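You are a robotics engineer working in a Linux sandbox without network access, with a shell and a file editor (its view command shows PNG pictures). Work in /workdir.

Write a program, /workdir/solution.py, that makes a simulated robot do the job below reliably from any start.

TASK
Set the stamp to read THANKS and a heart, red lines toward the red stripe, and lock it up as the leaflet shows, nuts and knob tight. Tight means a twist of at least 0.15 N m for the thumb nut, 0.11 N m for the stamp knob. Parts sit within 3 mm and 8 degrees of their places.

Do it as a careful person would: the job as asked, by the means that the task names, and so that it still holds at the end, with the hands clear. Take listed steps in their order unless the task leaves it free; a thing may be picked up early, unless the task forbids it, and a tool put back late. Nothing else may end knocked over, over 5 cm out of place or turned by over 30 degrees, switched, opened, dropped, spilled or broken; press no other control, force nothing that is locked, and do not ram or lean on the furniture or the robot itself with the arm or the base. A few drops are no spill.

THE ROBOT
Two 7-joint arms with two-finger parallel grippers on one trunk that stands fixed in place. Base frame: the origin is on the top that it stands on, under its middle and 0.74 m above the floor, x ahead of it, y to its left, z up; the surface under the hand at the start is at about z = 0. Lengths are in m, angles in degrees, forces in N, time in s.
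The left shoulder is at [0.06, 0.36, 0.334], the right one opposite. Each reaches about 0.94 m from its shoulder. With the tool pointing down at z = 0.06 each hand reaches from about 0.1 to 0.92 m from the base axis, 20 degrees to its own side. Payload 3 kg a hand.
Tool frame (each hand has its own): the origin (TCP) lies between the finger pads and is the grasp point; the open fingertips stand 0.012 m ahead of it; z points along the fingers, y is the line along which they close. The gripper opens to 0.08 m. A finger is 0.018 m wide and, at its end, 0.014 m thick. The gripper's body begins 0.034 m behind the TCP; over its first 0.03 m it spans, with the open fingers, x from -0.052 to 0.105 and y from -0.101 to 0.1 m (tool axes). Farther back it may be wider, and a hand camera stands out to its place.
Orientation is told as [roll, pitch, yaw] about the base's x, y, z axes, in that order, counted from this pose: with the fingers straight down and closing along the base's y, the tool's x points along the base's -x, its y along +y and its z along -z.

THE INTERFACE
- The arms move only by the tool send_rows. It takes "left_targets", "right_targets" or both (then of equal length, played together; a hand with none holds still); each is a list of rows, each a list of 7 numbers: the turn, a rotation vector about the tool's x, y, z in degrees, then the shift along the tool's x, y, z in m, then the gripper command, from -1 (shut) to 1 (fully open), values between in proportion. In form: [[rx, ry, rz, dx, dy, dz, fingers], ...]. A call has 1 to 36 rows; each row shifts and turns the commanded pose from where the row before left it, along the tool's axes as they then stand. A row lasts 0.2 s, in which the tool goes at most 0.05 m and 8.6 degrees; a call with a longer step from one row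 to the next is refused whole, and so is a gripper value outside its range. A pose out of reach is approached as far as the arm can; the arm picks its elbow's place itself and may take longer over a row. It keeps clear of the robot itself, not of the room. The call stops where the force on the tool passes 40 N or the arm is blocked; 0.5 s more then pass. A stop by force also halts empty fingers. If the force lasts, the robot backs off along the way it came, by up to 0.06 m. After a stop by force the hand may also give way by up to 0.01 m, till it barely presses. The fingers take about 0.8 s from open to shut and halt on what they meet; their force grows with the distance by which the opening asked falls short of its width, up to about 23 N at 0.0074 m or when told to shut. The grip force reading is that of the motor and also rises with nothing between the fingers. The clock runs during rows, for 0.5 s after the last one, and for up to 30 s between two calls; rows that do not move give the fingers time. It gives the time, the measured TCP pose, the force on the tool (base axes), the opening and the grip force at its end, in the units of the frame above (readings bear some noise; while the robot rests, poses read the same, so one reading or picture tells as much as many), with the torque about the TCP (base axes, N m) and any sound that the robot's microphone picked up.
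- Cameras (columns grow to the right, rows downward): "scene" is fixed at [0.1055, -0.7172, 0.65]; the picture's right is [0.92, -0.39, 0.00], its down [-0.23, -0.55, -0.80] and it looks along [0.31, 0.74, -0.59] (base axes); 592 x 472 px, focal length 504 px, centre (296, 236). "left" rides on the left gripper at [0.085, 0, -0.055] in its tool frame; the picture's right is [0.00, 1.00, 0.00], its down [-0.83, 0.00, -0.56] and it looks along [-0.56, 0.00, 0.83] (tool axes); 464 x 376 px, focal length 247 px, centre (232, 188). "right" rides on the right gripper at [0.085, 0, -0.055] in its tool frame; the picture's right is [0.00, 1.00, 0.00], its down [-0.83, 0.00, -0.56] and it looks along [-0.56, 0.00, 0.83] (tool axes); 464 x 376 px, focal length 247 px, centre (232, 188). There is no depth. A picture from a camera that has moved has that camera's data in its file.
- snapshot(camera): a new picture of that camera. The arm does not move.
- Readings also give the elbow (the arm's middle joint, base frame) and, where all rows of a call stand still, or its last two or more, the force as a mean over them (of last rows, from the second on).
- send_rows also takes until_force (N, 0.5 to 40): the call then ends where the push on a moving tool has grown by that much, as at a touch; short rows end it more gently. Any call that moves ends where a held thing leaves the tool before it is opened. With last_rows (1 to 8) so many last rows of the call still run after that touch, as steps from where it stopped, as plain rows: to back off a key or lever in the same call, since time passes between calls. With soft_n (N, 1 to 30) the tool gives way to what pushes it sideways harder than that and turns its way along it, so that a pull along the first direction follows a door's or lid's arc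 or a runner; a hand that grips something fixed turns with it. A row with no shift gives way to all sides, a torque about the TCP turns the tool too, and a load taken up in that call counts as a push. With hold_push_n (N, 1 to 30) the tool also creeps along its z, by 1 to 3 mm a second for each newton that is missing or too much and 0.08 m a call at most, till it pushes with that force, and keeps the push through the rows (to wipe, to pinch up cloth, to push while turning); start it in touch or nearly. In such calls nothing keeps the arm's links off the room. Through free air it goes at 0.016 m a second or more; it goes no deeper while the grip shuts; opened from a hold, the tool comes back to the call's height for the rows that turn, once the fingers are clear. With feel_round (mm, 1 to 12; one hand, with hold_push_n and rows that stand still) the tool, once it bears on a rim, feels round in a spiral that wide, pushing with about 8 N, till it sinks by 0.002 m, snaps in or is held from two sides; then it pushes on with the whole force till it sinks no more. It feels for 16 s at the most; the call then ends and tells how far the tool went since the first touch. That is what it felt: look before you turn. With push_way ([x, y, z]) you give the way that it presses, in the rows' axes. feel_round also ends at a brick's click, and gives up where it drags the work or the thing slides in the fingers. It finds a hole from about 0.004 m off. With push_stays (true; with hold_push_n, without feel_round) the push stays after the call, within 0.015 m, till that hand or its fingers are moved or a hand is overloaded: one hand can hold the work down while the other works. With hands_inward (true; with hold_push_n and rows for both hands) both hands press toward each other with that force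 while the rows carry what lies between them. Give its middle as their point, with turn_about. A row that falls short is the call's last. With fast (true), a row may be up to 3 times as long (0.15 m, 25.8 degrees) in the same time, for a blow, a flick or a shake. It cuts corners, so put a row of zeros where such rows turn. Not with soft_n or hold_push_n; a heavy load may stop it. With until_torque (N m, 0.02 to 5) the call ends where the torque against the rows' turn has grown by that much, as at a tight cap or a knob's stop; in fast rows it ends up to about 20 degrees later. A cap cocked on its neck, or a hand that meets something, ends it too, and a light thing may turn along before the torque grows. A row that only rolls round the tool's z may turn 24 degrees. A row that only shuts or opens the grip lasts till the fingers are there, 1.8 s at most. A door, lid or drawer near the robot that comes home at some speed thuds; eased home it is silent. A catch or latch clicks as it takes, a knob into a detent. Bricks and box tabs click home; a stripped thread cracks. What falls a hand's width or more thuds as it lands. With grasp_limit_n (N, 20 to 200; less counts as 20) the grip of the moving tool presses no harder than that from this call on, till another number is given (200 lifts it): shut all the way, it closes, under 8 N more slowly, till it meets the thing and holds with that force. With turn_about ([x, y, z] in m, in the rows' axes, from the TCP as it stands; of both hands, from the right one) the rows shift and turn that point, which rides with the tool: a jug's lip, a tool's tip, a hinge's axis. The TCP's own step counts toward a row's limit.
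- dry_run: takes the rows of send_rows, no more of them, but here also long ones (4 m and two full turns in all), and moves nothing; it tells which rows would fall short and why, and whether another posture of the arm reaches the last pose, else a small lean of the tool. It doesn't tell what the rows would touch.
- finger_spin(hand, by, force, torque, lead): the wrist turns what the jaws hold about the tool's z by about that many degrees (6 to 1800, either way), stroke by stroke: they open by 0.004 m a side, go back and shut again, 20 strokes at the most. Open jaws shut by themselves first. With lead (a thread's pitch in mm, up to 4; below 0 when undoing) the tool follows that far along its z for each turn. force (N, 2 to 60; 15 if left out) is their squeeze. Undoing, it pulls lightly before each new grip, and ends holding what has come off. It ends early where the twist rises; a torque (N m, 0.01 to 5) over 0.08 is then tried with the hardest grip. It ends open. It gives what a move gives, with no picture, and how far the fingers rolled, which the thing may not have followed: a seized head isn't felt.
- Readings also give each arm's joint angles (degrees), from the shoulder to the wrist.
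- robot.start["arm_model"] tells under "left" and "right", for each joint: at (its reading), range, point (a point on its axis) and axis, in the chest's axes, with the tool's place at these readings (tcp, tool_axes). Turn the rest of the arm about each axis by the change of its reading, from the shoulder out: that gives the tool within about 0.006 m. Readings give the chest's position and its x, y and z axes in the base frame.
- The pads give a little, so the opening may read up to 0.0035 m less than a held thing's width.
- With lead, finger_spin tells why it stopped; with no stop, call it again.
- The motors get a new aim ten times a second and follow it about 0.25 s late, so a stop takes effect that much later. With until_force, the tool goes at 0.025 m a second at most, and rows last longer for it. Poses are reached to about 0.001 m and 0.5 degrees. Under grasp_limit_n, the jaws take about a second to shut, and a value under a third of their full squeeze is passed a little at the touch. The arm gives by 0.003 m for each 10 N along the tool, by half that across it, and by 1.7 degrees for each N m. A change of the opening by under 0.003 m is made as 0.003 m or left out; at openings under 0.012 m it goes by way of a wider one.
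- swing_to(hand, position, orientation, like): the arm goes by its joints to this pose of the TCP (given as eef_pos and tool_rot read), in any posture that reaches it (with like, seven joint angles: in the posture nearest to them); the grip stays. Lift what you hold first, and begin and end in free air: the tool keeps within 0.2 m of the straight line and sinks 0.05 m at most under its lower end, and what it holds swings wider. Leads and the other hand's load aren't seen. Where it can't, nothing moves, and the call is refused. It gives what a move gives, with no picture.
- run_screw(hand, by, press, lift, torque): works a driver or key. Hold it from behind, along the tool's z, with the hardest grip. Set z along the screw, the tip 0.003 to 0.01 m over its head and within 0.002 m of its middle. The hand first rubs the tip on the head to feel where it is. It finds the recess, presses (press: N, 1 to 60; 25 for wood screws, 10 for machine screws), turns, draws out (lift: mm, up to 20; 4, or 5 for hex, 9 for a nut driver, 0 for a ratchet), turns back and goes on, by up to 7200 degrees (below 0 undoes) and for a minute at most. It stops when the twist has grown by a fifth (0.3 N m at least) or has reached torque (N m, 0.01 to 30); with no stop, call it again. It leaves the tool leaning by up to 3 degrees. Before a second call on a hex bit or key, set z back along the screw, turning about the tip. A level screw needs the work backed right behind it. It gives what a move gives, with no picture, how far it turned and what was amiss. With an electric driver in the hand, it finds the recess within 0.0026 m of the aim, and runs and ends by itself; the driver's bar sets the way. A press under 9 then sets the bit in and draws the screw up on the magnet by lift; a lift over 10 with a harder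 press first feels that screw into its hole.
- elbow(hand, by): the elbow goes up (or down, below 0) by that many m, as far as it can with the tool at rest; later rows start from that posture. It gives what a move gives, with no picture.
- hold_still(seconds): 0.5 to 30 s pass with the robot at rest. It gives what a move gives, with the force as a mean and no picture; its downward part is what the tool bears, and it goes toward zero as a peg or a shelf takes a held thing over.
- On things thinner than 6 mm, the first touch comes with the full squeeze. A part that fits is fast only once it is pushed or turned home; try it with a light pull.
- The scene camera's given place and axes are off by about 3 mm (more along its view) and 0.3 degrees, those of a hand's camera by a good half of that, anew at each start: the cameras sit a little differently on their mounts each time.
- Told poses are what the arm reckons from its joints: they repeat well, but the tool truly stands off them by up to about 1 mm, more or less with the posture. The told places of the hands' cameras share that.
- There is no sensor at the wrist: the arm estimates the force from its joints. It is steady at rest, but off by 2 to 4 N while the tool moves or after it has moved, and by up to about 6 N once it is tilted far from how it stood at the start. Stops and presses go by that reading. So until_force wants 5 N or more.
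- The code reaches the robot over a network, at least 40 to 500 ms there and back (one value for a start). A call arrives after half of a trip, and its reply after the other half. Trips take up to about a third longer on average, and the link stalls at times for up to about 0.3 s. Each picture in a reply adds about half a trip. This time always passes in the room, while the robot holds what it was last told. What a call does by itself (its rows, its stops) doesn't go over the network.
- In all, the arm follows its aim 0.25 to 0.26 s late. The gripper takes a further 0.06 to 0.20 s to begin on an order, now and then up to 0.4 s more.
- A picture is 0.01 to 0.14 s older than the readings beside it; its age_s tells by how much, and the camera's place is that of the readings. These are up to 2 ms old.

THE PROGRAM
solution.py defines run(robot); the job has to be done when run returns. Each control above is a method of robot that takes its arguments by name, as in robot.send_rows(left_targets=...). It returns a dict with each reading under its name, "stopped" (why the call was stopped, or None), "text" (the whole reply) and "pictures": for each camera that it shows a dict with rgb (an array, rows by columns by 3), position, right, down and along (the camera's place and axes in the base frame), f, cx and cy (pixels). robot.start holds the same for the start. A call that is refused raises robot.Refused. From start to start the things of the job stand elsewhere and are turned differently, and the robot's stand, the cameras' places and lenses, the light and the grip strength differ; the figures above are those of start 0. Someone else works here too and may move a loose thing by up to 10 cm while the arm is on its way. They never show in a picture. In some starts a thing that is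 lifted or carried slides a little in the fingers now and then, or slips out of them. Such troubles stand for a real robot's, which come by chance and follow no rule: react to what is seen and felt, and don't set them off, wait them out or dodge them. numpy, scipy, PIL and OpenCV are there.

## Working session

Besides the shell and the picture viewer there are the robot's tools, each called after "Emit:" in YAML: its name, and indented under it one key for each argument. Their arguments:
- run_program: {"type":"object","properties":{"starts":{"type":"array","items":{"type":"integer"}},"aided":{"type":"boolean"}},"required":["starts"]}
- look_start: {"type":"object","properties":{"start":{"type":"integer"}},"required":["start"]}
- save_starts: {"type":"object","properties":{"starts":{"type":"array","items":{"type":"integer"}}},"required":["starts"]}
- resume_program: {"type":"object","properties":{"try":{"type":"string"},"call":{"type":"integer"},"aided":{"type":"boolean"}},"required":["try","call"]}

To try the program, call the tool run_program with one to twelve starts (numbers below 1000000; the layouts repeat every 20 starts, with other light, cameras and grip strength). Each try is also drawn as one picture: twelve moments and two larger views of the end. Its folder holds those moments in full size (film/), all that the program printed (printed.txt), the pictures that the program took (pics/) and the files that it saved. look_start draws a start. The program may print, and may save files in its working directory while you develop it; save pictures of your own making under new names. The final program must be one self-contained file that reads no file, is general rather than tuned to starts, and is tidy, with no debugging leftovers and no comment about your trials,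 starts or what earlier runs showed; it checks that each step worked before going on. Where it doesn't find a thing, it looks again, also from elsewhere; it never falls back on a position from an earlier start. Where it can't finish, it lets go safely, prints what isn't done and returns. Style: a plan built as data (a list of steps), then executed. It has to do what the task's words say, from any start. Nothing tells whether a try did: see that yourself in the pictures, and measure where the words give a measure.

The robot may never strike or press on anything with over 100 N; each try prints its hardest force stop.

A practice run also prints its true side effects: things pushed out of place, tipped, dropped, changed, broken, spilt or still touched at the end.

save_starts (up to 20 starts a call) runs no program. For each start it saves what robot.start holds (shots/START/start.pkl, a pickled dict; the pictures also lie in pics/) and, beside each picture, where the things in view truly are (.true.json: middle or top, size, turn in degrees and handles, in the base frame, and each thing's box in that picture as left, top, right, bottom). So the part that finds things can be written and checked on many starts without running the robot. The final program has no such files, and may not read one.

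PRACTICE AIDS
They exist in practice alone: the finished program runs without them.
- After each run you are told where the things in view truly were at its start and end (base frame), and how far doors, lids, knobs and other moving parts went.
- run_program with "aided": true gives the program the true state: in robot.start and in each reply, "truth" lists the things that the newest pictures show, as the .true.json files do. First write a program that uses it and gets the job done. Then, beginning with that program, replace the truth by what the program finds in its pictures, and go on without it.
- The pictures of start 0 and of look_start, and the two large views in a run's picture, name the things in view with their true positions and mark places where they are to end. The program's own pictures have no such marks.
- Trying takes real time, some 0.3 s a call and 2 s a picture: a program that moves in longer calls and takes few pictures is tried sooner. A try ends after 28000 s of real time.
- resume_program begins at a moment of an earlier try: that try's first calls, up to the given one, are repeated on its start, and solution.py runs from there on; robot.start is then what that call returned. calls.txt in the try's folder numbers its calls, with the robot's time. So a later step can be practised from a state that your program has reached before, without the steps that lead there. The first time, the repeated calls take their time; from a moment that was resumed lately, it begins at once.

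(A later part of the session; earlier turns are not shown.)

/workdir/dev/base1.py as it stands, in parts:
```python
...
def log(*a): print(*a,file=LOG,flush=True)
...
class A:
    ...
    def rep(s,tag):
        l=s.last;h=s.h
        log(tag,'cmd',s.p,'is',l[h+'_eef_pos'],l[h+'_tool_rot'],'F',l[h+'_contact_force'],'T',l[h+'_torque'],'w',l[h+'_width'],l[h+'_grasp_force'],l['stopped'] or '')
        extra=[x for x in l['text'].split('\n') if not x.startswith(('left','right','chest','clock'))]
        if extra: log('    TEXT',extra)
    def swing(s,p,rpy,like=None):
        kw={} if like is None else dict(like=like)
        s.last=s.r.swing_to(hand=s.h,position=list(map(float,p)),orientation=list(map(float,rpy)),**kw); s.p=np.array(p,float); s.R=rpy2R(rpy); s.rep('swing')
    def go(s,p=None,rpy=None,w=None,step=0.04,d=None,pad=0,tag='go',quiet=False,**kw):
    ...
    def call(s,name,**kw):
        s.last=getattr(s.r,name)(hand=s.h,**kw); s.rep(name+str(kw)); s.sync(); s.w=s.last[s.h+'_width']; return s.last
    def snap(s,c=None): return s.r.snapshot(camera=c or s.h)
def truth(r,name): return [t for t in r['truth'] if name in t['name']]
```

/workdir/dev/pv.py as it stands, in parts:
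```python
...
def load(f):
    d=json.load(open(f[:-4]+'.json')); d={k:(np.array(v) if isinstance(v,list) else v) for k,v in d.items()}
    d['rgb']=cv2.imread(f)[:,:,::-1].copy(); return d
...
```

```bash
cd /workdir; d=$(ls -d runs/* | tail -1); cut -c1-330 $d/log.txt; ls $d/pics/*.png | xargs -n1 basename | tr '\n' ' '
```

```text
swing cmd [0.35 0.5  0.3 ] is [0.3505, 0.4994, 0.2994] [-0.1, 0.1, -0.2] F [1.4, -0.2, -0.7] T [0.02, 0.11, 0.02] w 0.08 0.0 
swing cmd [ 0.303 -0.016  0.12 ] is [0.3029, -0.0164, 0.1195] [0.0, -0.1, 69.0] F [0.3, -0.2, 0.0] T [0.13, 0.28, -0.05] w 0.08 0.0 
go cmd [ 0.303 -0.016  0.06 ] is [0.3025, -0.0161, 0.0599] [0.0, 0.1, 69.0] F [-1.0, -1.1, 2.0] T [0.16, 0.01, 0.1] w 0.0337 0.1 
go cmd [ 0.303 -0.016  0.035] is [0.3035, -0.0158, 0.0351] [-0.1, 0.1, 69.0] F [-2.2, -0.3, 2.0] T [0.08, 0.02, 0.17] w 0.0337 0.0 
go cmd [ 0.303 -0.016  0.035] is [0.3033, -0.016, 0.035] [0.0, 0.1, 69.0] F [-2.3, -0.2, 2.0] T [0.05, 0.02, 0.16] w 0.0175 21.0 
go cmd [ 0.303 -0.016  0.08 ] is [0.3029, -0.0167, 0.0799] [0.0, 0.1, 69.0] F [-1.9, -2.7, 1.1] T [0.27, -0.1, 0.16] w 0.0175 21.3 
go cmd [0.353 0.01  0.08 ] is [0.3535, 0.0106, 0.0804] [-0.2, -0.1, 89.9] F [-2.9, -1.4, 0.0] T [0.09, -0.28, 0.23] w 0.0175 21.2 
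try 0 0 [ 0.1  0.  51. ] [ 0.1  0.1 42.1] [-1.6, 0.3, 1.5] None
try 0.4 0 [-0.1  0.  50.8] [ 0.   0.1 41.6] [-3.1, -0.6, 2.0] None
try 0.8 0 [ 1.1  0.  51.3] [ 0.8  0.  42.2] [-2.3, -0.7, 1.7] None
try 1.2 0 [ 0.8 -0.1 51.2] [ 1.5  0.2 41.3] [0.7, -0.7, 1.0] None
try 1.6 0 [ 2.3  0.  51.4] [ 2.2  0.1 48.7] [-2.0, -1.3, 1.0] stopped in row 3 (right hand): the force on the tool changed by as much as was asked; the commanded pose now lies on the row's line, as far along as the tool got
try 2.2 0 [ 2.1 -0.1 51.8] [ 1.4  0.  42.6] [-2.9, -0.8, 0.4] None
try -0.4 0 [-0.8 -0.2 50.6] [-0.7  0.  48.9] [-2.3, 0.4, 1.0] stopped in row 3 (right hand): the force on the tool changed by as much as was asked; the commanded pose now lies on the row's line, as far along as the tool got
try -0.8 0 [-1.  -0.2 50.6] [-0.7 -0.1 48.9] [0.0, -0.5, 1.0] stopped in row 3 (right hand): the force on the tool changed by as much as was asked; the commanded pose now lies on the row's line, as far along as the tool got
try -1.2 0 [-0.9 -0.3 50.9] [-1.5 -0.5 48.7] [-0.2, 1.3, 1.7] stopped in row 3 (right hand): the force on the tool changed by as much as was asked; the commanded pose now lies on the row's line, as far along as the tool got
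try -1.6 0 [-1.8  0.4 51.5] [-1.4  0.8 48.6] [-2.8, -1.6, 2.9] stopped in row 4 (right hand): the force on the tool changed by as much as was asked; the commanded pose now lies on the row's line, as far along as the tool got
try -2.2 0 [-2.2 -0.3 51.7] [-2.  -0.7 48.9] [-1.4, -2.2, 1.5] stopped in row 3 (right hand): the force on the tool changed by as much as was asked; the commanded pose now lies on the row's line, as far along as the tool got
 cmd [0.351  0.0093 0.052 ] is [0.351, 0.0091, 0.0517] [-0.2, -0.1, 90.2] F [-1.7, -2.4, -0.4] T [0.34, -0.08, 0.05] w 0.0175 21.2 
try 0 0.4 [-0.3  1.1 50.9] [-0.5  0.5 41.8] [-0.4, -1.0, 2.2] None
try 0 0.8 [-0.8  1.  50.8] [-0.2  0.9 41.1] [-2.0, -0.2, 2.4] None
try 0 1.2 [-0.7  1.1 50.4] [-0.1  1.4 41.8] [-0.7, 0.9, 1.6] None
try 0 1.6 [-0.8  2.1 50.8] [-0.6  2.3 49. ] [-0.6, -1.2, 0.9] stopped in row 3 (right hand): the force on the tool changed by as much as was asked; the commanded pose now lies on the row's line, as far along as the tool got
try 0 2.2 [ 0.2  2.4 50.7] [ 0.4  1.2 46.2] [-2.8, -1.7, 0.8] stopped in row 5 (right hand): the force on the tool changed by as much as was asked; the commanded pose now lies on the row's line, as far along as the tool got
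try 0 -0.4 [ 0.3  0.6 50.7] [-0.4  0.6 42. ] [-0.8, 0.0, 2.1] None
try 0 -0.8 [ 0.  -0.4 50.7] [-0.2 -0.5 41.8] [-3.3, -0.5, 3.9] None
try 0 -1.2 [-0.7 -0.6 50.5] [-0.3 -0.7 42.5] [-2.1, 0.1, 1.3] None
try 0 -1.6 [-0.4 -0.9 50.7] [ 0.2 -0.9 41.5] [-1.3, -0.4, 4.2] None
try 0 -2.2 [ 0.1 -1.8 50.8] [ 0.4 -1.7 48.6] [-0.7, 0.1, 1.3] stopped in row 3 (right hand): the force on the tool changed by as much as was asked; the commanded pose now lies on the row's line, as far along as the tool got
 cmd [0.3534 0.0083 0.052 ] is [0.3534, 0.0081, 0.0522] [-0.3, -0.1, 89.9] F [-0.4, 1.2, 0.3] T [-0.01, 0.05, 0.07] w 0.0175 21.8 
go cmd [0.3545 0.0115 0.051 ] is [0.3542, 0.0118, 0.0509] [0.2, 0.1, 90.4] F [-1.9, -0.2, -0.4] T [0.09, -0.29, 0.08] w 0.0175 21.4 
go cmd [0.3545 0.0115 0.042 ] is [0.3543, 0.0119, 0.0488] [0.2, 0.1, 90.4] F [-0.7, -0.4, 1.8] T [0.1, -0.2, 0.12] w 0.0175 20.0 stopped in row 4 (right hand): the force on the tool changed by as much as was asked; the commanded pose now lies on the row's line, as far along as the tool got
    TEXT ["stopped in row 4 (right hand): the force on the tool changed by as much as was asked; the commanded pose now lies on the row's line, as far along as the tool got"]
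go cmd [0.3543 0.0119 0.0488] is [0.353, 0.0104, 0.035] [0.0, 0.0, 90.3] F [-3.1, -0.2, 2.8] T [0.21, -0.25, 0.24] w 0.0175 20.8 stopped in row 2 (right hand): it sank and bears again, or is held from two sides; the commanded pose is now the measured one
    TEXT ['the right tool went since the first touch: [-0.0013, -0.0018, -0.0136]', 'stopped in row 2 (right hand): it sank and bears again, or is held from two sides; the commanded pose is now the measured one']
go cmd [0.353  0.0104 0.035 ] is [0.353, 0.0104, 0.0349] [0.0, 0.0, 90.3] F [-2.9, -0.2, 2.8] T [0.2, -0.25, 0.24] w 0.0295 0.0 
go cmd [0.353  0.0104 0.085 ] is [0.353, 0.01, 0.0848] [0.0, -0.1, 90.3] F [-0.7, 1.7, 2.0] T [-0.15, 0.09, -0.08] w 0.0295 0.1 
[{'name': 'letter h block', 'centre': [0.353, 0.01, 0.021], 'size': [0.018, 0.018, 0.03], 'yaw': 90.0, 'tilt': 0, 'foot_top_z': [0.006, 0.036]}]
swing cmd [ 0.398 -0.235  0.12 ] is [0.3979, -0.2351, 0.1205] [-0.1, 0.2, 90.1] F [-1.2, 0.1, -0.2] T [-0.07, 0.08, 0.04] w 0.0295 0.1 
{'name': 'locking plate', 'centre': [0.398, -0.235, 0.024], 'size': [0.204, 0.036, 0.016], 'yaw': -90.0, 'tilt': 0, 'foot_top_z': [0.016, 0.033]}
go cmd [ 0.398 -0.235  0.06 ] is [0.3977, -0.2355, 0.0603] [0.1, -0.1, 90.1] F [-2.1, -0.2, 2.2] T [0.02, -0.19, 0.27] w 0.0554 0.1 
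go cmd [ 0.398 -0.235  0.025] is [0.398, -0.2349, 0.0252] [0.0, 0.0, 90.1] F [-1.0, -1.3, 1.8] T [0.2, -0.04, 0.23] w 0.0554 0.0 
go cmd [ 0.398 -0.235  0.025] is [0.3978, -0.235, 0.025] [0.0, 0.0, 90.1] F [-1.4, -0.7, 1.0] T [0.12, -0.07, 0.2] w 0.0355 21.2 
go cmd [ 0.398 -0.235  0.075] is [0.3979, -0.2353, 0.0749] [0.0, 0.0, 90.1] F [-0.8, -0.9, 0.4] T [0.25, -0.04, 0.01] w 0.0355 20.9 
[{'name': 'locking plate', 'centre': [0.398, -0.235, 0.074], 'size': [0.204, 0.036, 0.016], 'yaw': -90.0, 'tilt': 0, 'foot_top_z': [0.066, 0.083]}]
go cmd [0.353 0.01  0.075] is [0.3537, 0.0091, 0.0756] [0.0, -0.1, 90.1] F [-1.9, -1.3, -0.4] T [0.13, -0.04, 0.07] w 0.0355 20.9 
go cmd [0.353 0.01  0.062] is [0.3533, 0.0101, 0.0617] [0.0, 0.0, 90.1] F [-0.6, -0.6, 0.5] T [-0.07, 0.11, 0.03] w 0.0355 21.0 
go cmd [0.353 0.01  0.042] is [0.3531, 0.0101, 0.0466] [0.1, -0.3, 90.1] F [-3.1, -2.2, 1.6] T [0.13, -0.11, 0.05] w 0.0355 21.2 stopped in row 11 (right hand): the force on the tool changed by as much as was asked; the commanded pose now lies on the row's line, as far along as the tool got
    TEXT ["stopped in row 11 (right hand): the force on the tool changed by as much as was asked; the commanded pose now lies on the row's line, as far along as the tool got"]
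go cmd [0.3531 0.0101 0.0466] is [0.3531, 0.0101, 0.0465] [0.1, -0.3, 90.1] F [-2.4, -1.8, 1.1] T [0.2, -0.09, 0.04] w 0.0494 0.0 
go cmd [0.3531 0.0101 0.0966] is [0.3528, 0.0104, 0.0975] [0.0, -0.3, 90.1] F [-2.2, -2.3, -0.1] T [0.23, -0.03, 0.23] w 0.0494 0.1 
[{'name': 'locking plate', 'centre': [0.353, 0.01, 0.044], 'size': [0.204, 0.036, 0.016], 'yaw': -90.0, 'tilt': 0, 'foot_top_z': [0.036, 0.053]}]
swing cmd [ 0.307 -0.32   0.12 ] is [0.307, -0.3203, 0.1195] [0.1, -0.2, 60.1] F [-1.8, 2.2, 1.2] T [-0.35, -0.06, 0.16] w 0.0494 0.1 
go cmd [ 0.307 -0.32   0.05 ] is [0.3064, -0.32, 0.0501] [0.1, 0.0, 60.2] F [-1.4, -0.1, -0.3] T [0.06, 0.01, 0.1] w 0.0395 0.1 
go cmd [ 0.307 -0.32   0.021] is [0.3068, -0.3204, 0.0208] [0.0, 0.2, 59.9] F [-2.5, 0.6, -0.6] T [-0.04, -0.19, 0.08] w 0.0395 0.0 
go cmd [ 0.307 -0.32   0.021] is [0.3069, -0.3205, 0.0207] [0.1, 0.2, 59.9] F [-1.6, 0.0, -0.1] T [0.02, -0.12, 0.1] w 0.0229 20.8 
go cmd [ 0.307 -0.32   0.091] is [0.3066, -0.3196, 0.0915] [0.1, 0.3, 59.9] F [-1.2, 0.5, -1.0] T [-0.09, -0.15, 0.13] w 0.0229 20.8 
go cmd [ 0.353 -0.08   0.09 ] is [0.3432, -0.1258, 0.0893] [0.1, -0.4, 60.2] F [-1.9, -0.4, 0.1] T [0.06, -0.23, 0.09] w 0.0229 20.6 
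go cmd [ 0.353 -0.08   0.07 ] is [0.3436, -0.1256, 0.0692] [0.1, -0.5, 60.2] F [-2.2, -2.1, 2.6] T [0.31, -0.26, 0.04] w 0.0229 21.0 
go cmd [ 0.353 -0.08   0.055] is [0.3437, -0.126, 0.054] [0.1, -0.4, 60.2] F [-2.3, -1.1, 2.8] T [0.14, -0.23, 0.08] w 0.0229 21.1 
finger_spin{'by': 1800, 'lead': 1.0, 'torque': 0.2} cmd [ 0.353 -0.08   0.055] is [0.3436, -0.1261, 0.0504] [0.3, 0.7, -119.8] F [-0.4, -0.2, 1.2] T [0.11, 0.0, 0.03] w 0.0 16.4 the grip shut on nothing
    TEXT ['fingers rolled: 0.0', 'strokes: 0', 'stopped: the grip shut on nothing']
[{'name': 'thumb nut', 'centre': [0.35, -0.355, 0.013], 'size': [0.024, 0.024, 0.013], 'yaw': 136.0, 'tilt': 0, 'foot_top_z': [0.006, 0.019]}, {'name': 'thumb nut', 'centre': [0.344, -0.125, 0.013], 'size': [0.024, 0.024, 0.013], 'yaw': -86.0, 'tilt': 0, 'foot_top_z': [0.006, 0.019]}]
finger_spin{'by': 1800, 'lead': 1.0, 'torque': 0.2} cmd [ 0.3436 -0.1261  0.0504] is [0.3436, -0.1261, 0.0504] [0.3, 0.7, -119.8] F [-0.4, -0.2, 1.1] T [0.11, 0.0, 0.03] w 0.0 16.5 the jaws are shut, and hold nothing
    TEXT ['fingers rolled: 0.0', 'strokes: 0', 'stopped: the jaws are shut, and hold nothing']
[{'name': 'thumb nut', 'centre': [0.35, -0.355, 0.013], 'size': [0.024, 0.024, 0.013], 'yaw': 136.0, 'tilt': 0, 'foot_top_z': [0.006, 0.019]}, {'name': 'thumb nut', 'centre': [0.344, -0.125, 0.013], 'size': [0.024, 0.024, 0.013], 'yaw': -86.0, 'tilt': 0, 'foot_top_z': [0.006, 0.019]}]
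finger_spin{'by': 1800, 'lead': 1.0, 'torque': 0.2} cmd [ 0.3436 -0.1261  0.0504] is [0.3436, -0.1261, 0.0504] [0.3, 0.7, -119.8] F [-0.5, -0.2, 1.1] T [0.11, -0.01, 0.03] w 0.0 16.6 the jaws are shut, and hold nothing
    TEXT ['fingers rolled: 0.0', 'strokes: 0', 'stopped: the jaws are shut, and hold nothing']
[{'name': 'thumb nut', 'centre': [0.35, -0.355, 0.013], 'size': [0.024, 0.024, 0.013], 'yaw': 136.0, 'tilt': 0, 'foot_top_z': [0.006, 0.019]}, {'name': 'thumb nut', 'centre': [0.344, -0.125, 0.013], 'size': [0.024, 0.024, 0.013], 'yaw': -86.0, 'tilt': 0, 'foot_top_z': [0.006, 0.019]}]
000_left.png 000_right.png 000_scene.png 005_right.png 009_right.png 011_right.png 051_right.png 087_right.png 093_right.png 096_right.png 098_right.png 101_right.png 104_right.png 106_right.png 109_right.png 111_right.png 113_right.png 117_right.png 121_right.png 124_right.png 126_right.png 130_right.png 132_right.png 135_right.png 137_right.png 139_right.png 
```

```bash
cd /workdir
python3 - <<'E'
s=open('dev/base1.py').read()
s=s.replace("""l[h+'_grasp_force'],l['stopped'] or '')""","""l[h+'_grasp_force'],'J',np.round(l[h+'_joint angles']).astype(int).tolist(),'t',l['clock'])""")
s=s.replace("""if not x.startswith(('left','right','chest','clock'))]""","""if not x.startswith(('left_','right_','chest','clock','right joints','left joints'))]""")
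open('dev/base1.py','w').write(s)
E
sed -n 96,112p runs/005_start7/calls.txt
cat dev/base1.py > solution.py; cat >> solution.py <<'E'
def run(robot):
    R=A(robot,'right');R.w=0
    R.rep('start')
    R.go([.353,-.08,.09],[0,0,60])
    R.swing([.353,-.08,.09],[0,0,90],like=[40,10,0,150,0,20,-50]);R.go([.353,-.08,.07]);R.snap()
    R.go(d=[0,0,-15],step=.002,until_force=6);R.snap()
    for i in range(3):
        R.call('finger_spin',by=1800,lead=1.0,torque=0.2);log(truth(R.snap(),'nut'))
E
```

```text
96 98.9 s send_rows
97 99.0 s snapshot
98 100.1 s send_rows
99 101.1 s send_rows
100 101.2 s snapshot
101 105.4 s swing_to
102 106.4 s send_rows
103 106.5 s snapshot
104 107.9 s send_rows
105 108.9 s send_rows
106 109.0 s snapshot
107 110.6 s send_rows
108 110.7 s snapshot
109 112.6 s send_rows
110 113.4 s send_rows
111 113.4 s snapshot
112 115.7 s send_rows
```

Emit:
resume_program:
  try: "005_start7"
  call: 107
  aided: true

```text
start 7: the program crashed; ended at 113 s after 2 calls; force stops 0; side effects: ls nut1 is still touched; picture: runs/006_start7/film.png
truly, at the start (base frame, m): letter k block middle [0.357, 0.338, 0.021], turned 106.0 degrees; heart block middle [0.314, 0.279, 0.021], turned 158.0 degrees; letter a block middle [0.269, 0.124, 0.021], turned -133.0 degrees; letter s block middle [0.192, -0.043, 0.021], turned -6.0 degrees; letter t block middle [0.446, 0.152, 0.021], turned 157.0 degrees; letter n block middle [0.244, 0.082, 0.021], turned -66.0 degrees; letter h block middle [0.303, -0.016, 0.021], turned 69.0 degrees; locking plate middle [0.398, -0.235, 0.024], turned -90.0 degrees; thumb nut middle [0.35, -0.355, 0.013], turned 136.0 degrees; thumb nut middle [0.307, -0.32, 0.013], turned -86.0 degrees; stamp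 knob middle [0.341, -0.237, 0.021], turned -87.0 degrees; stamp leaflet middle [0.593, 0.01, 0.133], turned -90.0 degrees; letter e block middle [0.408, 0.191, 0.021], turned -90.0 degrees; stamp frame middle [0.353, 0.01, 0.029], turned -90.0 degrees; stamp parts board middle [0.323, 0.01, 0.008], turned -90.0 degrees; letter r block middle [0.268, 0.315, 0.021], turned 0.0 degrees
truly, at the end (base frame, m): letter k block middle [0.357, 0.338, 0.021], turned 106.0 degrees; heart block middle [0.314, 0.279, 0.021], turned 158.0 degrees; letter a block middle [0.269, 0.124, 0.021], turned -133.0 degrees; letter s block middle [0.192, -0.043, 0.021], turned -6.0 degrees; letter t block middle [0.446, 0.152, 0.021], turned 157.0 degrees; letter n block middle [0.244, 0.082, 0.021], turned -66.0 degrees; letter h block middle [0.353, 0.01, 0.021], turned 90.0 degrees; locking plate middle [0.353, 0.01, 0.044], turned -90.0 degrees; thumb nut middle [0.344, -0.124, 0.082], turned -86.0 degrees; stamp knob middle [0.331, -0.238, 0.021], turned -151.0 degrees; stamp frame middle [0.352, 0.01, 0.029], turned -90.0 degrees; stamp parts board middle [0.323, 0.01, 0.008], turned -90.0 degrees; stamp leaflet middle [0.593, 0.01, 0.133], turned -90.0 degrees; teal stitched napkin middle [0.286, 0.602, 0.001], its own corners [[0.418, 0.48, 0.001], [0.409, 0.724, 0.002], [0.163, 0.718, 0.001], [0.171, 0.474, 0.003]], 100% lying open; letter e block middle [0.408, 0.191, 0.021], turned -90.0 degrees; letter r block middle [0.268, 0.315, 0.021], turned 0.0 degrees
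Traceback (most recent call last):
  File "solution.py", line 46, in run
    R.swing([.353,-.08,.09],[0,0,90],like=[40,10,0,150,0,20,-50]);R.go([.353,-.08,.07]);R.snap()
    ~~~~~~~^^^^^^^^^^^^^^^^^^^^^^^^^^^^^^^^^^^^^^^^^^^^^^^^^^^^^^
  File "solution.py", line 21, in swing
    s.last=s.r.swing_to(hand=s.h,position=list(map(float,p)),orientation=list(map(float,rpy)),**kw); s.p=np.array(p,float); s.R=rpy2R(rpy); s.rep('swing')
           ~~~~~~~~~~~~^^^^^^^^^^^^^^^^^^^^^^^^^^^^^^^^^^^^^^^^^^^^^^^^^^^^^^^^^^^^^^^^^^^^^^^^^^^^
Refused: it found no way there; nothing moved
```

```bash
cd /workdir; d=$(ls -d runs/* | tail -1); cut -c1-400 $d/log.txt; ls $d/pics/*.png | xargs -n1 basename | tr '\n' ' '
```

```text
start cmd [ 0.3068 -0.3197  0.0914] is [0.3068, -0.3197, 0.0914] [0.1, 0.3, 59.9] F [-1.2, 0.5, -1.0] T [-0.09, -0.15, 0.13] w 0.0229 21.1 J [69, 20, -72, 157, -132, -25, 72] t 110.6
go cmd [ 0.353 -0.08   0.09 ] is [0.3433, -0.1249, 0.0899] [-0.1, -0.6, 60.5] F [-2.3, -0.5, 0.3] T [0.08, -0.18, 0.13] w 0.0229 20.9 J [76, 28, -46, 132, -140, -33, 118] t 112.4
    TEXT ['right hand out of reach, approached as far as the arm can: row 6 (row 6: joint 6, 7 at its end (1 is at the shoulder); short by 0.011 m and 0.0 degrees)']ls: cannot access 'runs/006_start7/pics/*.png': No such file or directory
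basename: missing operand
Try 'basename --help' for more information.
```

```bash
cd /workdir; mkdir -p src
cat > src/a_head.py <<'E'
"""Sets a letter stamp to THANKS and a heart and locks it up.

The hand cameras find the parts, which are then fitted with models of their edges.
Every part is moved by the same means: choose an arm and a grip that are clear at both
ends, look again from close by, take it, measure it in the fingers, seat it, check it.
Lengths are in m; poses are 4 x 4 matrices in the base frame.
"""
import itertools
from dataclasses import dataclass, field

import cv2
import numpy as np
from scipy import ndimage
from scipy.spatial.transform import Rotation

E
cat > src/b_geometry.py <<'E'

# ---------------------------------------------------------------- geometry

UP = np.array([0.0, 0.0, 1.0])
DOWNWARD = np.diag([-1.0, 1.0, -1.0])


def rot(axis, degrees):
    """Rotation matrices about the axis 0, 1 or 2, for one angle or an array of them."""
    a = np.radians(degrees)
    i, j = (axis + 1) % 3, (axis + 2) % 3
    m = np.zeros(np.shape(a) + (3, 3))
    m[..., axis, axis] = 1
    m[..., i, i] = m[..., j, j] = np.cos(a)
    m[..., j, i] = np.sin(a)
    m[..., i, j] = -np.sin(a)
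    return m


def pose(place=(0, 0, 0), turn=None):
    m = np.eye(4)
    m[:3, 3] = place
    if turn is not None:
        m[:3, :3] = turn
    return m


def inverse(m):
    return pose(-m[:3, :3].T @ m[:3, 3], m[:3, :3].T)


def apply(m, points):
    return np.asarray(points) @ m[:3, :3].T + m[:3, 3]


def shifted(m, by):
    return pose(m[:3, 3] + by, m[:3, :3])


def nudged(m, step):
    """The pose after a shift and a turn about its own origin, both in base axes."""
    return pose(m[:3, 3] + step[:3], Rotation.from_rotvec(step[3:]).as_matrix() @ m[:3, :3])


def unit(v):
    return v / np.maximum(np.linalg.norm(v, axis=-1, keepdims=True), 1e-12)


def angle(a, b):
    return float(np.degrees(np.arccos(np.clip(unit(a) @ unit(b), -1, 1))))


def gap(a, b):
    """Distance and angle between two poses."""
    turn = Rotation.from_matrix(a[:3, :3].T @ b[:3, :3]).magnitude()
    return float(np.linalg.norm(a[:3, 3] - b[:3, 3])), float(np.degrees(turn))


def heading(v):
    return float(np.degrees(np.arctan2(v[1], v[0])))


def wrap(degrees, low=-180.0):
    return (degrees - low) % 360 + low


def tool_pose(place, yaw=0.0, pitch=0.0):
    """A tool pointing down; a pitch above 0 raises the camera's side."""
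    return pose(place, rot(2, yaw) @ rot(1, pitch) @ DOWNWARD)


def lattice(low, high, step):
    """Points on the faces of a box."""
    axes = [np.linspace(a, b, max(2, int(np.ceil((b - a) / step)) + 1)) for a, b in zip(low, high)]
    points = np.array(list(itertools.product(*axes)))
    return points[(np.isclose(points, low) | np.isclose(points, high)).any(1)]


class Solids:
    """Boxes and upright cylinders, each (pose, half size, is round), over the table's plane."""

    def __init__(self, solids):
        self.items = list(solids)

    def distance(self, points, reach=0.05):
        """Distance of each point from the nearest solid; exact where it is under the reach."""
        flat = points.reshape(-1, 3)
        nearest = flat[:, 2].copy()
        low, high = flat.min(0) - reach, flat.max(0) + reach
        for at, half, is_round in self.items:
            extent = np.abs(at[:3, :3]) @ half
            if (at[:3, 3] + extent < low).any() or (at[:3, 3] - extent > high).any():
                continue
            local = np.abs((flat - at[:3, 3]) @ at[:3, :3])
            if is_round:
                local[:, 0], local[:, 1] = np.hypot(local[:, 0], local[:, 1]), 0
            over = local - half
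            outside = np.linalg.norm(np.maximum(over, 0), axis=1)
            nearest = np.minimum(nearest, outside + np.minimum(over.max(1), 0))
        return nearest.reshape(points.shape[:-1])


def box(at, centre, size, is_round=False):
    return at @ pose(centre), np.array(size) / 2, is_round

E
cat > src/c_kinematics.py <<'E'

# ---------------------------------------------------------------- the arms' build

UPPER_ARM = np.array([0.0825, 0.0, 0.316])
FOREARM = np.array([-0.0825, 0.0, 0.384])
WRIST_TO_TCP = np.array([-0.088, 0.0, 0.207])
FINGER_TIP = 0.012
HAND_BODY = np.vstack([
    lattice((-0.021, -0.101, -0.06), (0.021, 0.101, -0.034), 0.012),
    lattice((-0.032, -0.101, -0.11), (0.032, 0.101, -0.06), 0.025),
    lattice((0.03, -0.008, -0.075), (0.07, 0.008, -0.055), 0.015),
    lattice((0.068, -0.016, -0.08), (0.105, 0.016, -0.042), 0.012)])
FINGER = np.vstack([
    lattice((-0.009, 0.0, -0.008), (0.009, 0.014, FINGER_TIP), 0.005),
    lattice((-0.01, 0.004, -0.022), (0.01, 0.02, -0.012), 0.01),
    lattice((-0.011, 0.008, -0.034), (0.011, 0.027, -0.026), 0.01)])
# Balls that cover the links: (link, x, y, z, radius); link 0 is the foot, 5 the hand.
BALLS = np.array(
    [(0, 0, 0, z, r) for z, r in ((-0.29, 0.095), (-0.2, 0.07), (-0.1, 0.07), (0, 0.085))]
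    + [(1, 0, 0, 0.11, 0.06), (1, 0, 0, 0.21, 0.06), (1, 0.0825, 0, 0.316, 0.085)]
    + [(2, -0.0825, 0, z, 0.06) for z in (0.1, 0.19)]
    + [(3, 0, 0, -0.09, 0.06), (3, 0, 0, 0, 0.075)]
    + [(4, -0.088, 0, z, 0.052) for z in (0.0, 0.065)]
    + [(5, 0, y, -0.072, 0.036) for y in (-0.075, -0.0375, 0, 0.0375, 0.075)]
    + [(5, 0.087, 0, -0.06, 0.024)])
LINK_OF, RADII = BALLS[:, 0].astype(int), BALLS[:, 4]
MAST = [box(np.eye(4), (0.0, 0.0, 0.5), (0.12, 0.12, 1.0))]


def hand_points(opening):
    finger = FINGER + (0, opening / 2, 0)
    return np.vstack([finger, finger * (1, -1, 1), HAND_BODY])


class Chain:
    """Forward and inverse kinematics of one arm, in the joint angles that it reads."""

    def __init__(self, model, chest):
        self.shoulder = np.array(model["point"][0]) + chest
        self.low, self.high = np.array(model["range"]).T
        side = np.sign(model["axis"][0][2])
        self.signs = np.array([side, 1, side, 1, side, 1, side])

    def frames(self, joints):
        """Axes and origins of the six links, for an array of postures."""
        q = np.atleast_2d(joints) * self.signs
        upper = rot(2, q[:, 0]) @ rot(1, q[:, 1]) @ rot(2, q[:, 2])
        fore = upper @ rot(1, q[:, 3])
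        rolled = fore @ rot(2, q[:, 4])
        wrist = rolled @ rot(1, q[:, 5])
        root = np.broadcast_to(self.shoulder, (len(q), 3))
        elbow = root + upper @ UPPER_ARM
        centre = elbow + fore @ FOREARM
        axes = [rot(2, q[:, 0]), upper, fore, rolled, wrist, wrist @ rot(2, q[:, 6])]
        origins = [root, root, elbow, centre, centre, centre + wrist @ WRIST_TO_TCP]
        return np.stack(axes, 1), np.stack(origins, 1)

    def tool(self, joints):
        axes, origins = self.frames(joints)
        return pose(origins[0, 5], axes[0, 5])

    def balls(self, joints):
        axes, origins = self.frames(joints)
        return origins[:, LINK_OF] + np.einsum("nbij,bj->nbi", axes[:, LINK_OF], BALLS[:, 1:4])

    def margin(self, joints):
        return np.minimum(joints - self.low, self.high - joints)

    def solve(self, tool):
        """The postures that reach a pose, one family for each angle of the last joint."""
        q7 = np.arange(self.low[6] + 2, self.high[6], 2.0) * self.signs[6]
        wrist = tool[:3, :3] @ rot(2, -q7)
        line = tool[:3, 3] - wrist @ WRIST_TO_TCP - self.shoulder
        a, b = np.linalg.norm(UPPER_ARM), np.linalg.norm(FOREARM)
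        cosine = ((line ** 2).sum(1) - a * a - b * b) / (2 * a * b)
        q4 = np.degrees(np.arccos(np.clip(cosine, -1, 1))) + angle(UPPER_ARM, FOREARM)
        u = rot(1, -q4) @ UPPER_ARM + FOREARM
        w = np.einsum("nji,nj->ni", wrist, line)
        sine = -w[:, 1] / u[:, 0]
        real = (np.abs(cosine) < 1) & (np.abs(sine) < 1)
        q4, q7, u, w, wrist = q4[real], q7[real], u[real], w[real], wrist[real]
        found = []
        first = np.degrees(np.arcsin(sine[real]))
        for q5 in (first, 180 - first):
            q6 = np.degrees(np.arctan2(u[:, 0] * np.cos(np.radians(q5)), u[:, 2])
                            - np.arctan2(w[:, 0], w[:, 2]))
            m = wrist @ rot(1, -q6) @ rot(2, -q5) @ rot(1, -q4)
            q1 = np.degrees(np.arctan2(m[:, 1, 2], m[:, 0, 2]))
            q2 = np.degrees(np.arccos(np.clip(m[:, 2, 2], -1, 1)))
            q3 = np.degrees(np.arctan2(m[:, 2, 1], -m[:, 2, 0]))
            found.append(np.stack([q1, q2, q3, q4, q5, q6, q7], 1))
            found.append(np.stack([q1 + 180, -q2, q3 + 180, q4, q5, q6, q7], 1))
        joints = wrap(np.vstack(found) * self.signs, self.low)
        return joints[self.margin(joints).min(1) > 2]

    def strain(self, joints):
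        """How awkward postures are: near the joints' ends, or wound up."""
        tight = np.maximum(0, 1 - self.margin(joints) / (20, 20, 20, 12, 20, 20, 25)) ** 2
        wound = (joints[:, [0, 2, 4]] / (200, 110, 100)) ** 2
        return 3 * tight.sum(1) + wound.sum(1) + 2 * (joints[:, 3] < 45)

E
cat > dev/t_kin.py <<'E'
import pickle,time
exec(open('src/a_head.py').read()+open('src/b_geometry.py').read()+open('src/c_kinematics.py').read())
np.set_printoptions(precision=4,suppress=True,linewidth=200)
for s in range(20):
    d=pickle.load(open(f'shots/{s}/start.pkl','rb'))
    for h in('left','right'):
        c=Chain(d['arm_model'][h],np.array(d['chest position']))
        q=np.array(d['arm_model'][h]['at']);T=c.tool(q)
        Tm=pose(d[h+'_eef_pos'],Rotation.from_euler('xyz',d[h+'_tool_rot'],degrees=True).as_matrix()@DOWNWARD)
        p=d['pictures'][h];C=inverse(Tm)@pose(p['position'],np.array([p['right'],p['down'],p['along']]).T)
        if s<3: print(gap(T,Tm),C[:3,3],C[:3,2])
        else: assert np.abs(C[:3,3]-[.085,0,-.055]).max()<.0004 and abs(C[0,2]+.5623)<.003,(s,C)
c=Chain(d['arm_model']['left'],np.array(d['chest position']))
t=time.time();Q=c.solve(T);print(time.time()-t,len(Q),max(gap(c.tool(q),T)[0] for q in Q))
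for P in [(.245,.417),(.237,.346),(.172,.142),(.3,.36),(.4,.01),(.35,-.15)]:
    print(P)
    for yaw in range(0,360,45):
        Q=c.solve(tool_pose((*P,.035),yaw))
        if len(Q): st=c.strain(Q);i=st.argmin();print('  ',yaw,len(Q),round(st[i],2),Q[i].round())
E
python3 dev/t_kin.py
```

```text
(0.0003407847309367382, 0.046387273268558904) [ 0.0856  0.0007 -0.0548] [-0.5625 -0.0007  0.8268]
(0.0003858746170193523, 0.044947445993376266) [ 0.0861 -0.0003 -0.0546] [-0.5616 -0.0009  0.8274]
(0.0002540605350241373, 0.017414050726361905) [ 0.0848 -0.0012 -0.0547] [-0.5618 -0.0012  0.8273]
(0.0003114026895569473, 0.01574990842903822) [ 0.0839  0.0001 -0.0543] [-0.5619 -0.0017  0.8272]
(0.00018812055475736551, 0.01696683760042) [ 0.0862  0.0001 -0.0547] [-0.5628 -0.0006  0.8267]
(0.00028883295061266057, 0.03403612323315397) [ 0.0852 -0.0015 -0.0548] [-0.5619 -0.0006  0.8272]Traceback (most recent call last):
  File "/workdir/dev/t_kin.py", line 12, in <module>
    else: assert np.abs(C[:3,3]-[.085,0,-.055]).max()<.0004 and abs(C[0,2]+.5623)<.003,(s,C)
                 ^^^^^^^^^^^^^^^^^^^^^^^^^^^^^^^^^^^^^^^^^^^^^^^^^^^^^^^^^^^^^^^^^^^^^
AssertionError: (3, array([[-0.0003, -0.8265, -0.563 ,  0.0852],
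       [ 1.    , -0.0003, -0.0002, -0.0009],
       [ 0.0001, -0.563 ,  0.8265, -0.0544],
       [ 0.    ,  0.    ,  0.    ,  1.    ]]))
```

```bash
cd /workdir; cat > dev/t_kin.py <<'E'
import pickle,time
exec(open('src/a_head.py').read()+open('src/b_geometry.py').read()+open('src/c_kinematics.py').read())
np.set_printoptions(precision=2,suppress=True,linewidth=200)
ims=[]
for s in range(20):
    d=pickle.load(open(f'shots/{s}/start.pkl','rb'))
    for h in('left',):
        c=Chain(d['arm_model'][h],np.array(d['chest position']))
        q=np.array(d['arm_model'][h]['at']);T=c.tool(q)
        Tm=pose(d[h+'_eef_pos'],Rotation.from_euler('xyz',d[h+'_tool_rot'],degrees=True).as_matrix()@DOWNWARD)
        p=d['pictures'][h];C=inverse(Tm)@pose(p['position'],np.array([p['right'],p['down'],p['along']]).T)
        g=p['rgb'].mean(2); m=g<0.55*np.median(g[250:330,180:280]); 
        r=m[240:330,300:400]; l=m[240:330,60:160]
        if s<10: print(s,C[:3,3]*1000,'top',240+np.argmax(r.sum(1)>8),240+np.argmax(l.sum(1)>8),'inner',300+np.argmax(r.sum(0)>5),160-np.argmax(l.sum(0)[::-1]>5))
c=Chain(d['arm_model']['left'],np.array(d['chest position']))
t=time.time();Q=c.solve(T);print(time.time()-t,len(Q),max(gap(c.tool(q),T)[0] for q in Q))
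for P in [(.245,.417),(.172,.142),(.4,.01)]:
    print(P)
    for yaw in range(0,360,60):
        Q=c.solve(tool_pose((*P,.035),yaw))
        if len(Q): st=c.strain(Q);i=st.argmin();print('  ',yaw,len(Q),round(st[i],2),Q[i].round())
E
python3 dev/t_kin.py
```

```text
0 [ 85.6    0.75 -54.85] top 259 254 inner 323 142
1 [ 84.8  -1.2 -54.7] top 253 254 inner 326 138
2 [ 86.2   0.1 -54.7] top 254 251 inner 332 154
3 [ 85.2  -0.9 -54.4] top 251 252 inner 310 160
4 [ 86.    0.6 -54.9] top 255 256 inner 328 160
5 [ 85.     0.65 -55.  ] top 257 240 inner 327 139
6 [ 84.9  -0.7 -54.8] top 256 256 inner 327 160
7 [ 85.7   0.2 -54.8] top 250 251 inner 317 160
8 [ 85.7   0.  -54.7] top 254 240 inner 326 145
9 [ 85.9  -0.2 -54.5] top 257 258 inner 329 157
0.0006453990936279297 103 6.131407058289218e-16
(0.245, 0.417)
   0 66 2.02 [  -8.   13.    9.  165.  137.   -3. -137.]
   60 60 2.02 [ -8.  13.   9. 165. 137.  -3. -77.]
   120 77 2.02 [ -8.  13.   9. 165. 137.  -3. -17.]
   180 77 2.02 [ -8.  13.   9. 165. 137.  -3.  43.]
   240 63 2.04 [ -26.   13.   -9.  165. -137.   -3.  -17.]
   300 64 2.04 [ -26.   13.   -9.  165. -137.   -3.   43.]
(0.172, 0.142)
   0 154 1.27 [ 43.  17.  38. 164. 102. -11. -23.]
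   60 199 1.27 [ 43.  17.  38. 164. 102. -11.  37.]
   120 176 1.28 [ 43.  17.  37. 163. 104. -11.  95.]
   180 161 1.4 [  82.   17.  -37.  163. -104.  -11.  -29.]
   240 195 1.27 [  43.   17.   38.  164.  102.  -11. -143.]
   300 168 1.27 [ 43.  17.  38. 164. 102. -11. -83.]
(0.4, 0.01)
   0 74 0.05 [ 40.  25.   5. 138.  -7.  17.  51.]
   60 52 0.12 [ 59.  26. -10. 138.  15.  18.  95.]
   120 37 0.06 [  35.   26.    9.  138.  -13.   18. -185.]
   180 74 0.05 [  40.   25.    5.  138.   -7.   17. -129.]
   240 74 0.05 [ 40.  25.   5. 138.  -7.  17. -69.]
   300 74 0.05 [ 40.  25.   5. 138.  -7.  17.  -9.]
```

```bash
cd /workdir
cat > src/d_arm.py <<'E'

# ---------------------------------------------------------------- moving an arm

PARKED = np.array([-35.0, -25.0, 0.0, 140.0, 0.0, 65.0, -35.0])


class Setback(Exception):
    """Something did not go as planned; the step may be tried again."""


class Arm:
    """One arm with its gripper and camera."""

    def __init__(self, robot, name, readings):
        self.robot, self.name, self.readings = robot, name, readings
        self.chain = Chain(robot.start["arm_model"][name], np.array(readings["chest position"]))
        self.other = None
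        self.aim, self.opening = self.tool, self.width
        self.load = np.zeros((0, 3))
        self.told_mount = inverse(self.tool) @ told_pose(robot.start["pictures"][name])
        self.mount = self.told_mount
        self.random = np.random.default_rng(0)

    def reading(self, what):
        return np.array(self.readings[f"{self.name}_{what}"], float)

    @property
    def tool(self):
        turn = Rotation.from_euler("xyz", self.reading("tool_rot"), degrees=True).as_matrix()
        return pose(self.reading("eef_pos"), turn @ DOWNWARD)

    @property
    def joints(self):
        return self.reading("joint angles")

    @property
    def width(self):
        return float(self.reading("width"))

    def call(self, control, **arguments):
        reply = getattr(self.robot, control)(**arguments)
        self.readings.update(reply)
        return reply

    def look(self):
        picture = self.robot.snapshot(camera=self.name)["pictures"][self.name]
        tool = told_pose(picture) @ inverse(self.told_mount)
        return View(picture, tool @ self.mount, tool, self.width)

    # -- short moves along a line

    def line(self, goal, step=0.03, rests=0, **options):
        """Moves along a straight line; tells why it stopped, or None."""
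        shift = goal[:3, 3] - self.aim[:3, 3]
        turn = Rotation.from_matrix(self.aim[:3, :3].T @ goal[:3, :3]).as_rotvec()
        count = int(np.ceil(max(1, np.linalg.norm(shift) / step, np.linalg.norm(turn) / 0.13)))
        count = min(count, 36 - rests)
        fingers = float(np.clip(self.opening / 0.04 - 1, -1, 1))
        rows = []
        for i in range(count):
            axes = self.aim[:3, :3] @ Rotation.from_rotvec(turn * i / count).as_matrix()
            rows.append(np.r_[np.degrees(turn) / count, shift @ axes / count, fingers].tolist())
        rows += [[0.0] * 6 + [fingers]] * rests
        reply = self.call("send_rows", **{f"{self.name}_targets": rows}, **options)
        distance, turned = gap(self.tool, goal)
        off_aim = distance > 0.004 or turned > 2
        self.aim = self.tool if reply["stopped"] or off_aim or "hold_push_n" in options else goal
        return reply["stopped"] or ("fell short" if off_aim and "hold_push_n" not in options else None)

    def move(self, goal, **options):
        stopped = self.line(goal, **options)
        if stopped:
            raise Setback(f"the {self.name} hand did not arrive: {stopped}")

    def grip(self, opening):
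        self.opening = opening
        self.line(self.aim)

    # -- postures and long moves

    def room(self, joints, solids):
        """Clearance of the links from the room and the robot, for each posture."""
        balls = self.chain.balls(joints)
        links, ends, roots = (LINK_OF > 0) & (LINK_OF < 5), LINK_OF > 2, LINK_OF < 2

        def apart(mine, theirs, their_radii):
            d = np.linalg.norm(balls[:, mine, None] - theirs[:, None], axis=-1)
            return (d - RADII[mine, None] - their_radii).min((1, 2))

        return np.min([
            (solids.distance(balls[:, links], 0.12) - RADII[links]).min(1),
            apart(ends, balls[:, roots], RADII[roots]),
            apart(LINK_OF > 0, self.other.chain.balls(PARKED), RADII)], axis=0)

    def postures(self, tool, solids, near=None):
        """Clear postures for a pose with their costs, the best first."""
        joints = self.chain.solve(tool)
        if not len(joints):
            return joints, np.zeros(0)
        room = self.room(joints, solids)
        cost = self.chain.strain(joints) + 40 * np.maximum(0, 0.03 - room)
        if near is not None:
            cost += (((joints - near) / (150, 100, 150, 150, 150, 150, 500)) ** 2).sum(1)
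        order = np.argsort(cost)
        order = order[room[order] > 0.005]
        return joints[order], cost[order]

    def posture(self, tools, solids, near=None):
        """The best posture for the first pose from which the others lie close by, and its cost."""
        first, costs = self.postures(tools[0], solids, near)
        for tool in tools[1:]:
            others, other_costs = self.postures(tool, solids) if len(first) else (first, costs)
            if not len(others):
                return None, np.inf
            change = np.abs(first[:, None] - others).max(2)
            costs = costs + (other_costs / 2 + np.where(change < 22, change / 40, np.inf)).min(1)
        if not len(first) or not np.isfinite(costs.min()):
            return None, np.inf
        return first[costs.argmin()], float(costs.min())

    def leg_rise(self, start, end, solids):
        """How high the tool rises between two postures, or None if that way is not clear."""
        count = int(np.abs(end - start).max() / 2.5) + 4
        joints = np.linspace(start, end, count)
        axes, origins = (part[:, 5] for part in self.chain.frames(joints))
        straight = np.linspace(origins[0], origins[-1], count)
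        if (np.linalg.norm(origins - straight, axis=1).max() > 0.16
                or origins[:, 2].min() < min(origins[0, 2], origins[-1, 2]) - 0.035):
            return None
        points = np.vstack([hand_points(self.width), self.load])[::2]
        hand = solids.distance(origins[:, None] + points @ axes.transpose(0, 2, 1)).min(1)
        for room, wanted in ((hand, 0.012), (self.room(joints, solids), 0.005)):
            if room.min() < min(wanted, min(room[0], room[-1]) - 0.002):
                return None
        return origins[:, 2].max()

    def drawn_to(self, joints, place, direction):
        """A posture near the given one that has the tool near a place and a direction."""
        for _ in range(8):
            axes, origins = self.chain.frames(np.vstack([joints, joints + np.eye(7)]))
            state = np.hstack([origins[:, 5] * (0.4, 0.4, 1), 0.05 * axes[:, 5, :, 2]])
            slope = (state[1:] - state[0]).T
            miss = np.r_[place * (0.4, 0.4, 1), 0.05 * direction] - state[0]
            joints = joints + slope.T @ np.linalg.solve(slope @ slope.T + 1e-6 * np.eye(6), miss)
            joints = np.clip(joints, self.chain.low + 5, self.chain.high - 5)
        return joints

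    def routes(self, end, solids):
        """Clear chains of postures from here to the end: low and direct ones first."""
        start = self.joints
        a, b = self.chain.tool(start), self.chain.tool(end)
        ceiling = max(a[2, 3], b[2, 3]) + (0.03 if len(self.load) else 1.0)

        def between(legs, lift):
            return [self.drawn_to(start + t * (end - start),
                                  (1 - t) * a[:3, 3] + t * b[:3, 3] + lift * UP,
                                  unit((1 - t) * a[:3, 2] + t * b[:3, 2]))
                    for t in np.arange(1, legs) / legs]

        def over(lift):
            return [self.drawn_to(q, m[:3, 3] + lift * UP, m[:3, 2]) for q, m in ((start, a), (end, b))]

        def ways():
            for legs, lift in ((1, 0), (2, 0), (2, 0.015), (3, 0.015), (4, 0.015)):
                yield between(legs, lift), ceiling
            for lift in (0.03, 0.06, 0.12, 0.2):
                up, down = over(lift)
                for legs in (1, 2, 3):
                    yield between(legs, lift), np.inf
                    yield [up] + between(legs, lift) + [down], np.inf
            for spread in np.linspace(8, 45, 150):
                middle = between(2, 0.1)[0] + self.random.normal(0, spread, 7)
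                middle = np.clip(middle, self.chain.low + 8, self.chain.high - 8)
                up, down = over(0.08)
                yield [up, middle, down], np.inf

        for stops, highest in ways():
            chain = [start] + stops + [end]
            rises = (self.leg_rise(p, q, solids) for p, q in zip(chain, chain[1:]))
            if all(rise is not None and rise < highest for rise in rises):
                yield chain[1:]

    def swing(self, joints, tool=None):
        tool = self.chain.tool(joints) if tool is None else tool
        turn = Rotation.from_matrix(tool[:3, :3] @ DOWNWARD).as_euler("xyz", degrees=True)
        reply = self.call("swing_to", hand=self.name, position=tool[:3, 3].tolist(),
                          orientation=turn.tolist(), like=joints.tolist())
        if reply["stopped"] or gap(self.tool, tool)[0] > 0.005:
            self.aim = self.tool
            raise Setback(f"the {self.name} arm did not arrive: {reply['stopped']}")
        self.aim = tool

    def travel(self, end, solids, tool=None):
        """Goes through free air to a posture."""
        for attempt in range(5):
            route = next(itertools.islice(self.routes(end, solids), 2 * attempt, None), None)
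            if route is None:
                break
            try:
                for joints in route[:-1]:
                    self.swing(joints)
                return self.swing(end, tool)
            except self.robot.Refused:
                continue
        raise Setback(f"the {self.name} arm finds no clear way")

E
cat > src/e_view.py <<'E'

# ---------------------------------------------------------------- pictures

def told_pose(picture):
    axes = np.array([picture["right"], picture["down"], picture["along"]], float).T
    return pose(picture["position"], Rotation.from_matrix(axes).as_matrix())


class View:
    """A picture with the pose of its camera and of the tool that carries it."""

    def __init__(self, picture, camera, tool=None, opening=None):
        self.rgb = np.asarray(picture["rgb"], np.float32)
E
cat > dev/shim.py <<'E'

# ======== development shim (not part of the final program)
import pickle as _pk, time as _tm, traceback as _tb
_LOG=open('log.txt','w'); _REC=open('rec.pkl','wb'); _print=print
np.set_printoptions(precision=4,suppress=True,linewidth=200)
def print(*a,**k): _print(*a,file=_LOG,flush=True)
class _Spy:
    def __init__(s,r):
        s.r=r; s.start=r.start; s.Refused=r.Refused; s.n=0; s.last=r.start; _pk.dump(r.start,_REC)
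    def __getattr__(s,name):
        def f(**k):
            s.n+=1
            h=k.get('hand') or k.get('camera') or ('left' if 'left_targets' in k else 'right')
            o={a:b for a,b in k.items() if a not in('hand','left_targets','right_targets','position','orientation','like','camera')}
            try: r=getattr(s.r,name)(**k)
            except s.r.Refused as e:
                print(f'  #{s.n} {name} {h} REFUSED {e}',np.round(k.get('position',[]),3),np.round(k.get('like',[]))); _pk.dump((name,k,str(e)),_REC); _REC.flush(); raise
            s.last=r
            q=dict(r)
            if q.get('pictures'): q['pictures']={c:dict(p,rgb=cv2.imencode('.png',np.asarray(p['rgb']))[1]) for c,p in q['pictures'].items()}
            _pk.dump((name,k,q),_REC); _REC.flush()
            if h+'_eef_pos' in r:
                ex=[x[:150] for x in r['text'].split('\n') if not x.startswith(('left_','right_','chest','clock','right joints','left joints'))]
                J=np.round(r[h+'_joint angles']).astype(int).tolist()
                dj=f" dJ{np.abs(np.array(r[h+'_joint angles'])-k['like']).max():.0f}" if 'like' in k else ''
                print(f"  #{s.n} {name} {h[0]} t{r['clock']:.0f} {r[h+'_eef_pos']} {r[h+'_tool_rot']} F{r[h+'_contact_force']} w{r[h+'_width']} J{J}{dj}".replace(', ',','),o or '',ex or '')
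            else: print(f'  #{s.n} {name} {h}')
            return r
        return f
_run=run
def run(robot):
    t=_tm.time()
    try: _run(_Spy(robot))
    except Exception:
        print(_tb.format_exc()); _print('CRASH',_tb.format_exc()[-400:])
    print('real time',_tm.time()-t,'cpu',_tm.process_time())
E
cat > dev/build.py <<'E'
import sys,glob
a=sys.argv[1:]
src=''.join(open(f).read() for f in sorted(glob.glob('/workdir/src/*.py')))
if a and a[0]=='final': out=src.rstrip()+'\n'
else: out=src+''.join(open(f).read() for f in a)+open('/workdir/dev/shim.py').read()
compile(out,'solution.py','exec')
open('/workdir/solution.py','w').write(out)
E
cat > dev/x_common.py <<'E'

def setup(robot):
    rd=dict(robot.start); L=Arm(robot,'left',rd); R=Arm(robot,'right',rd); L.other=R; R.other=L
    return L,R
def tr(robot,name):
    return [t for t in robot.last['truth'] if name in t['name']]
def solids_from(things):
    S=list(MAST)
    for t in things:
        c=np.array(t['centre'])
        if 'leaflet' in t['name']:
            S.append(box(pose((c[0]-.0965,c[1],0),rot(1,27)),(0.03,0,.15),(.06,.43,.3)))
        elif 'board' in t['name']: S.append(box(pose((c[0],c[1],0)),(0,0,.003),(.32,.76,.006)))
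        elif 'napkin' not in t['name']: S.append(box(pose(c,rot(2,t['yaw'])),(0,0,0),t['size']))
    return Solids(S)
def goto(a,T,S,*more):
    q,c=a.posture([T,*more],S,a.joints)
    if q is None: raise Setback('no posture')
    a.travel(q,S,T)
def rise(a):
    p=a.aim[:3,3]; a.move(shifted(a.aim,(0,0,max(0,.33-p[2]))),step=.045)
E
cat > dev/x_mech.py <<'E'
def run(robot):
    L,R=setup(robot); R.opening=0
    S=solids_from([t for t in robot.start['truth'] if 'leaflet' in t['name'] or 'frame' in t['name']])
    goto(R,tool_pose((.353,-.08,.10),90),S)
    R.move(tool_pose((.353,-.08,.07),90));R.look()
    R.line(tool_pose((.353,-.08,.055),90),step=.002,until_force=6);R.look()
    for i in range(3):
        r=R.call('finger_spin',hand='right',by=1800,lead=1.0,torque=0.2);R.look();print(tr(robot,'nut'))
        if r['stopped']: break
    print({k:v for k,v in r.items() if k not in('truth','text') and not k.startswith('left')})
E
python3 dev/build.py dev/x_common.py dev/x_mech.py
```

```text
(no output)
```

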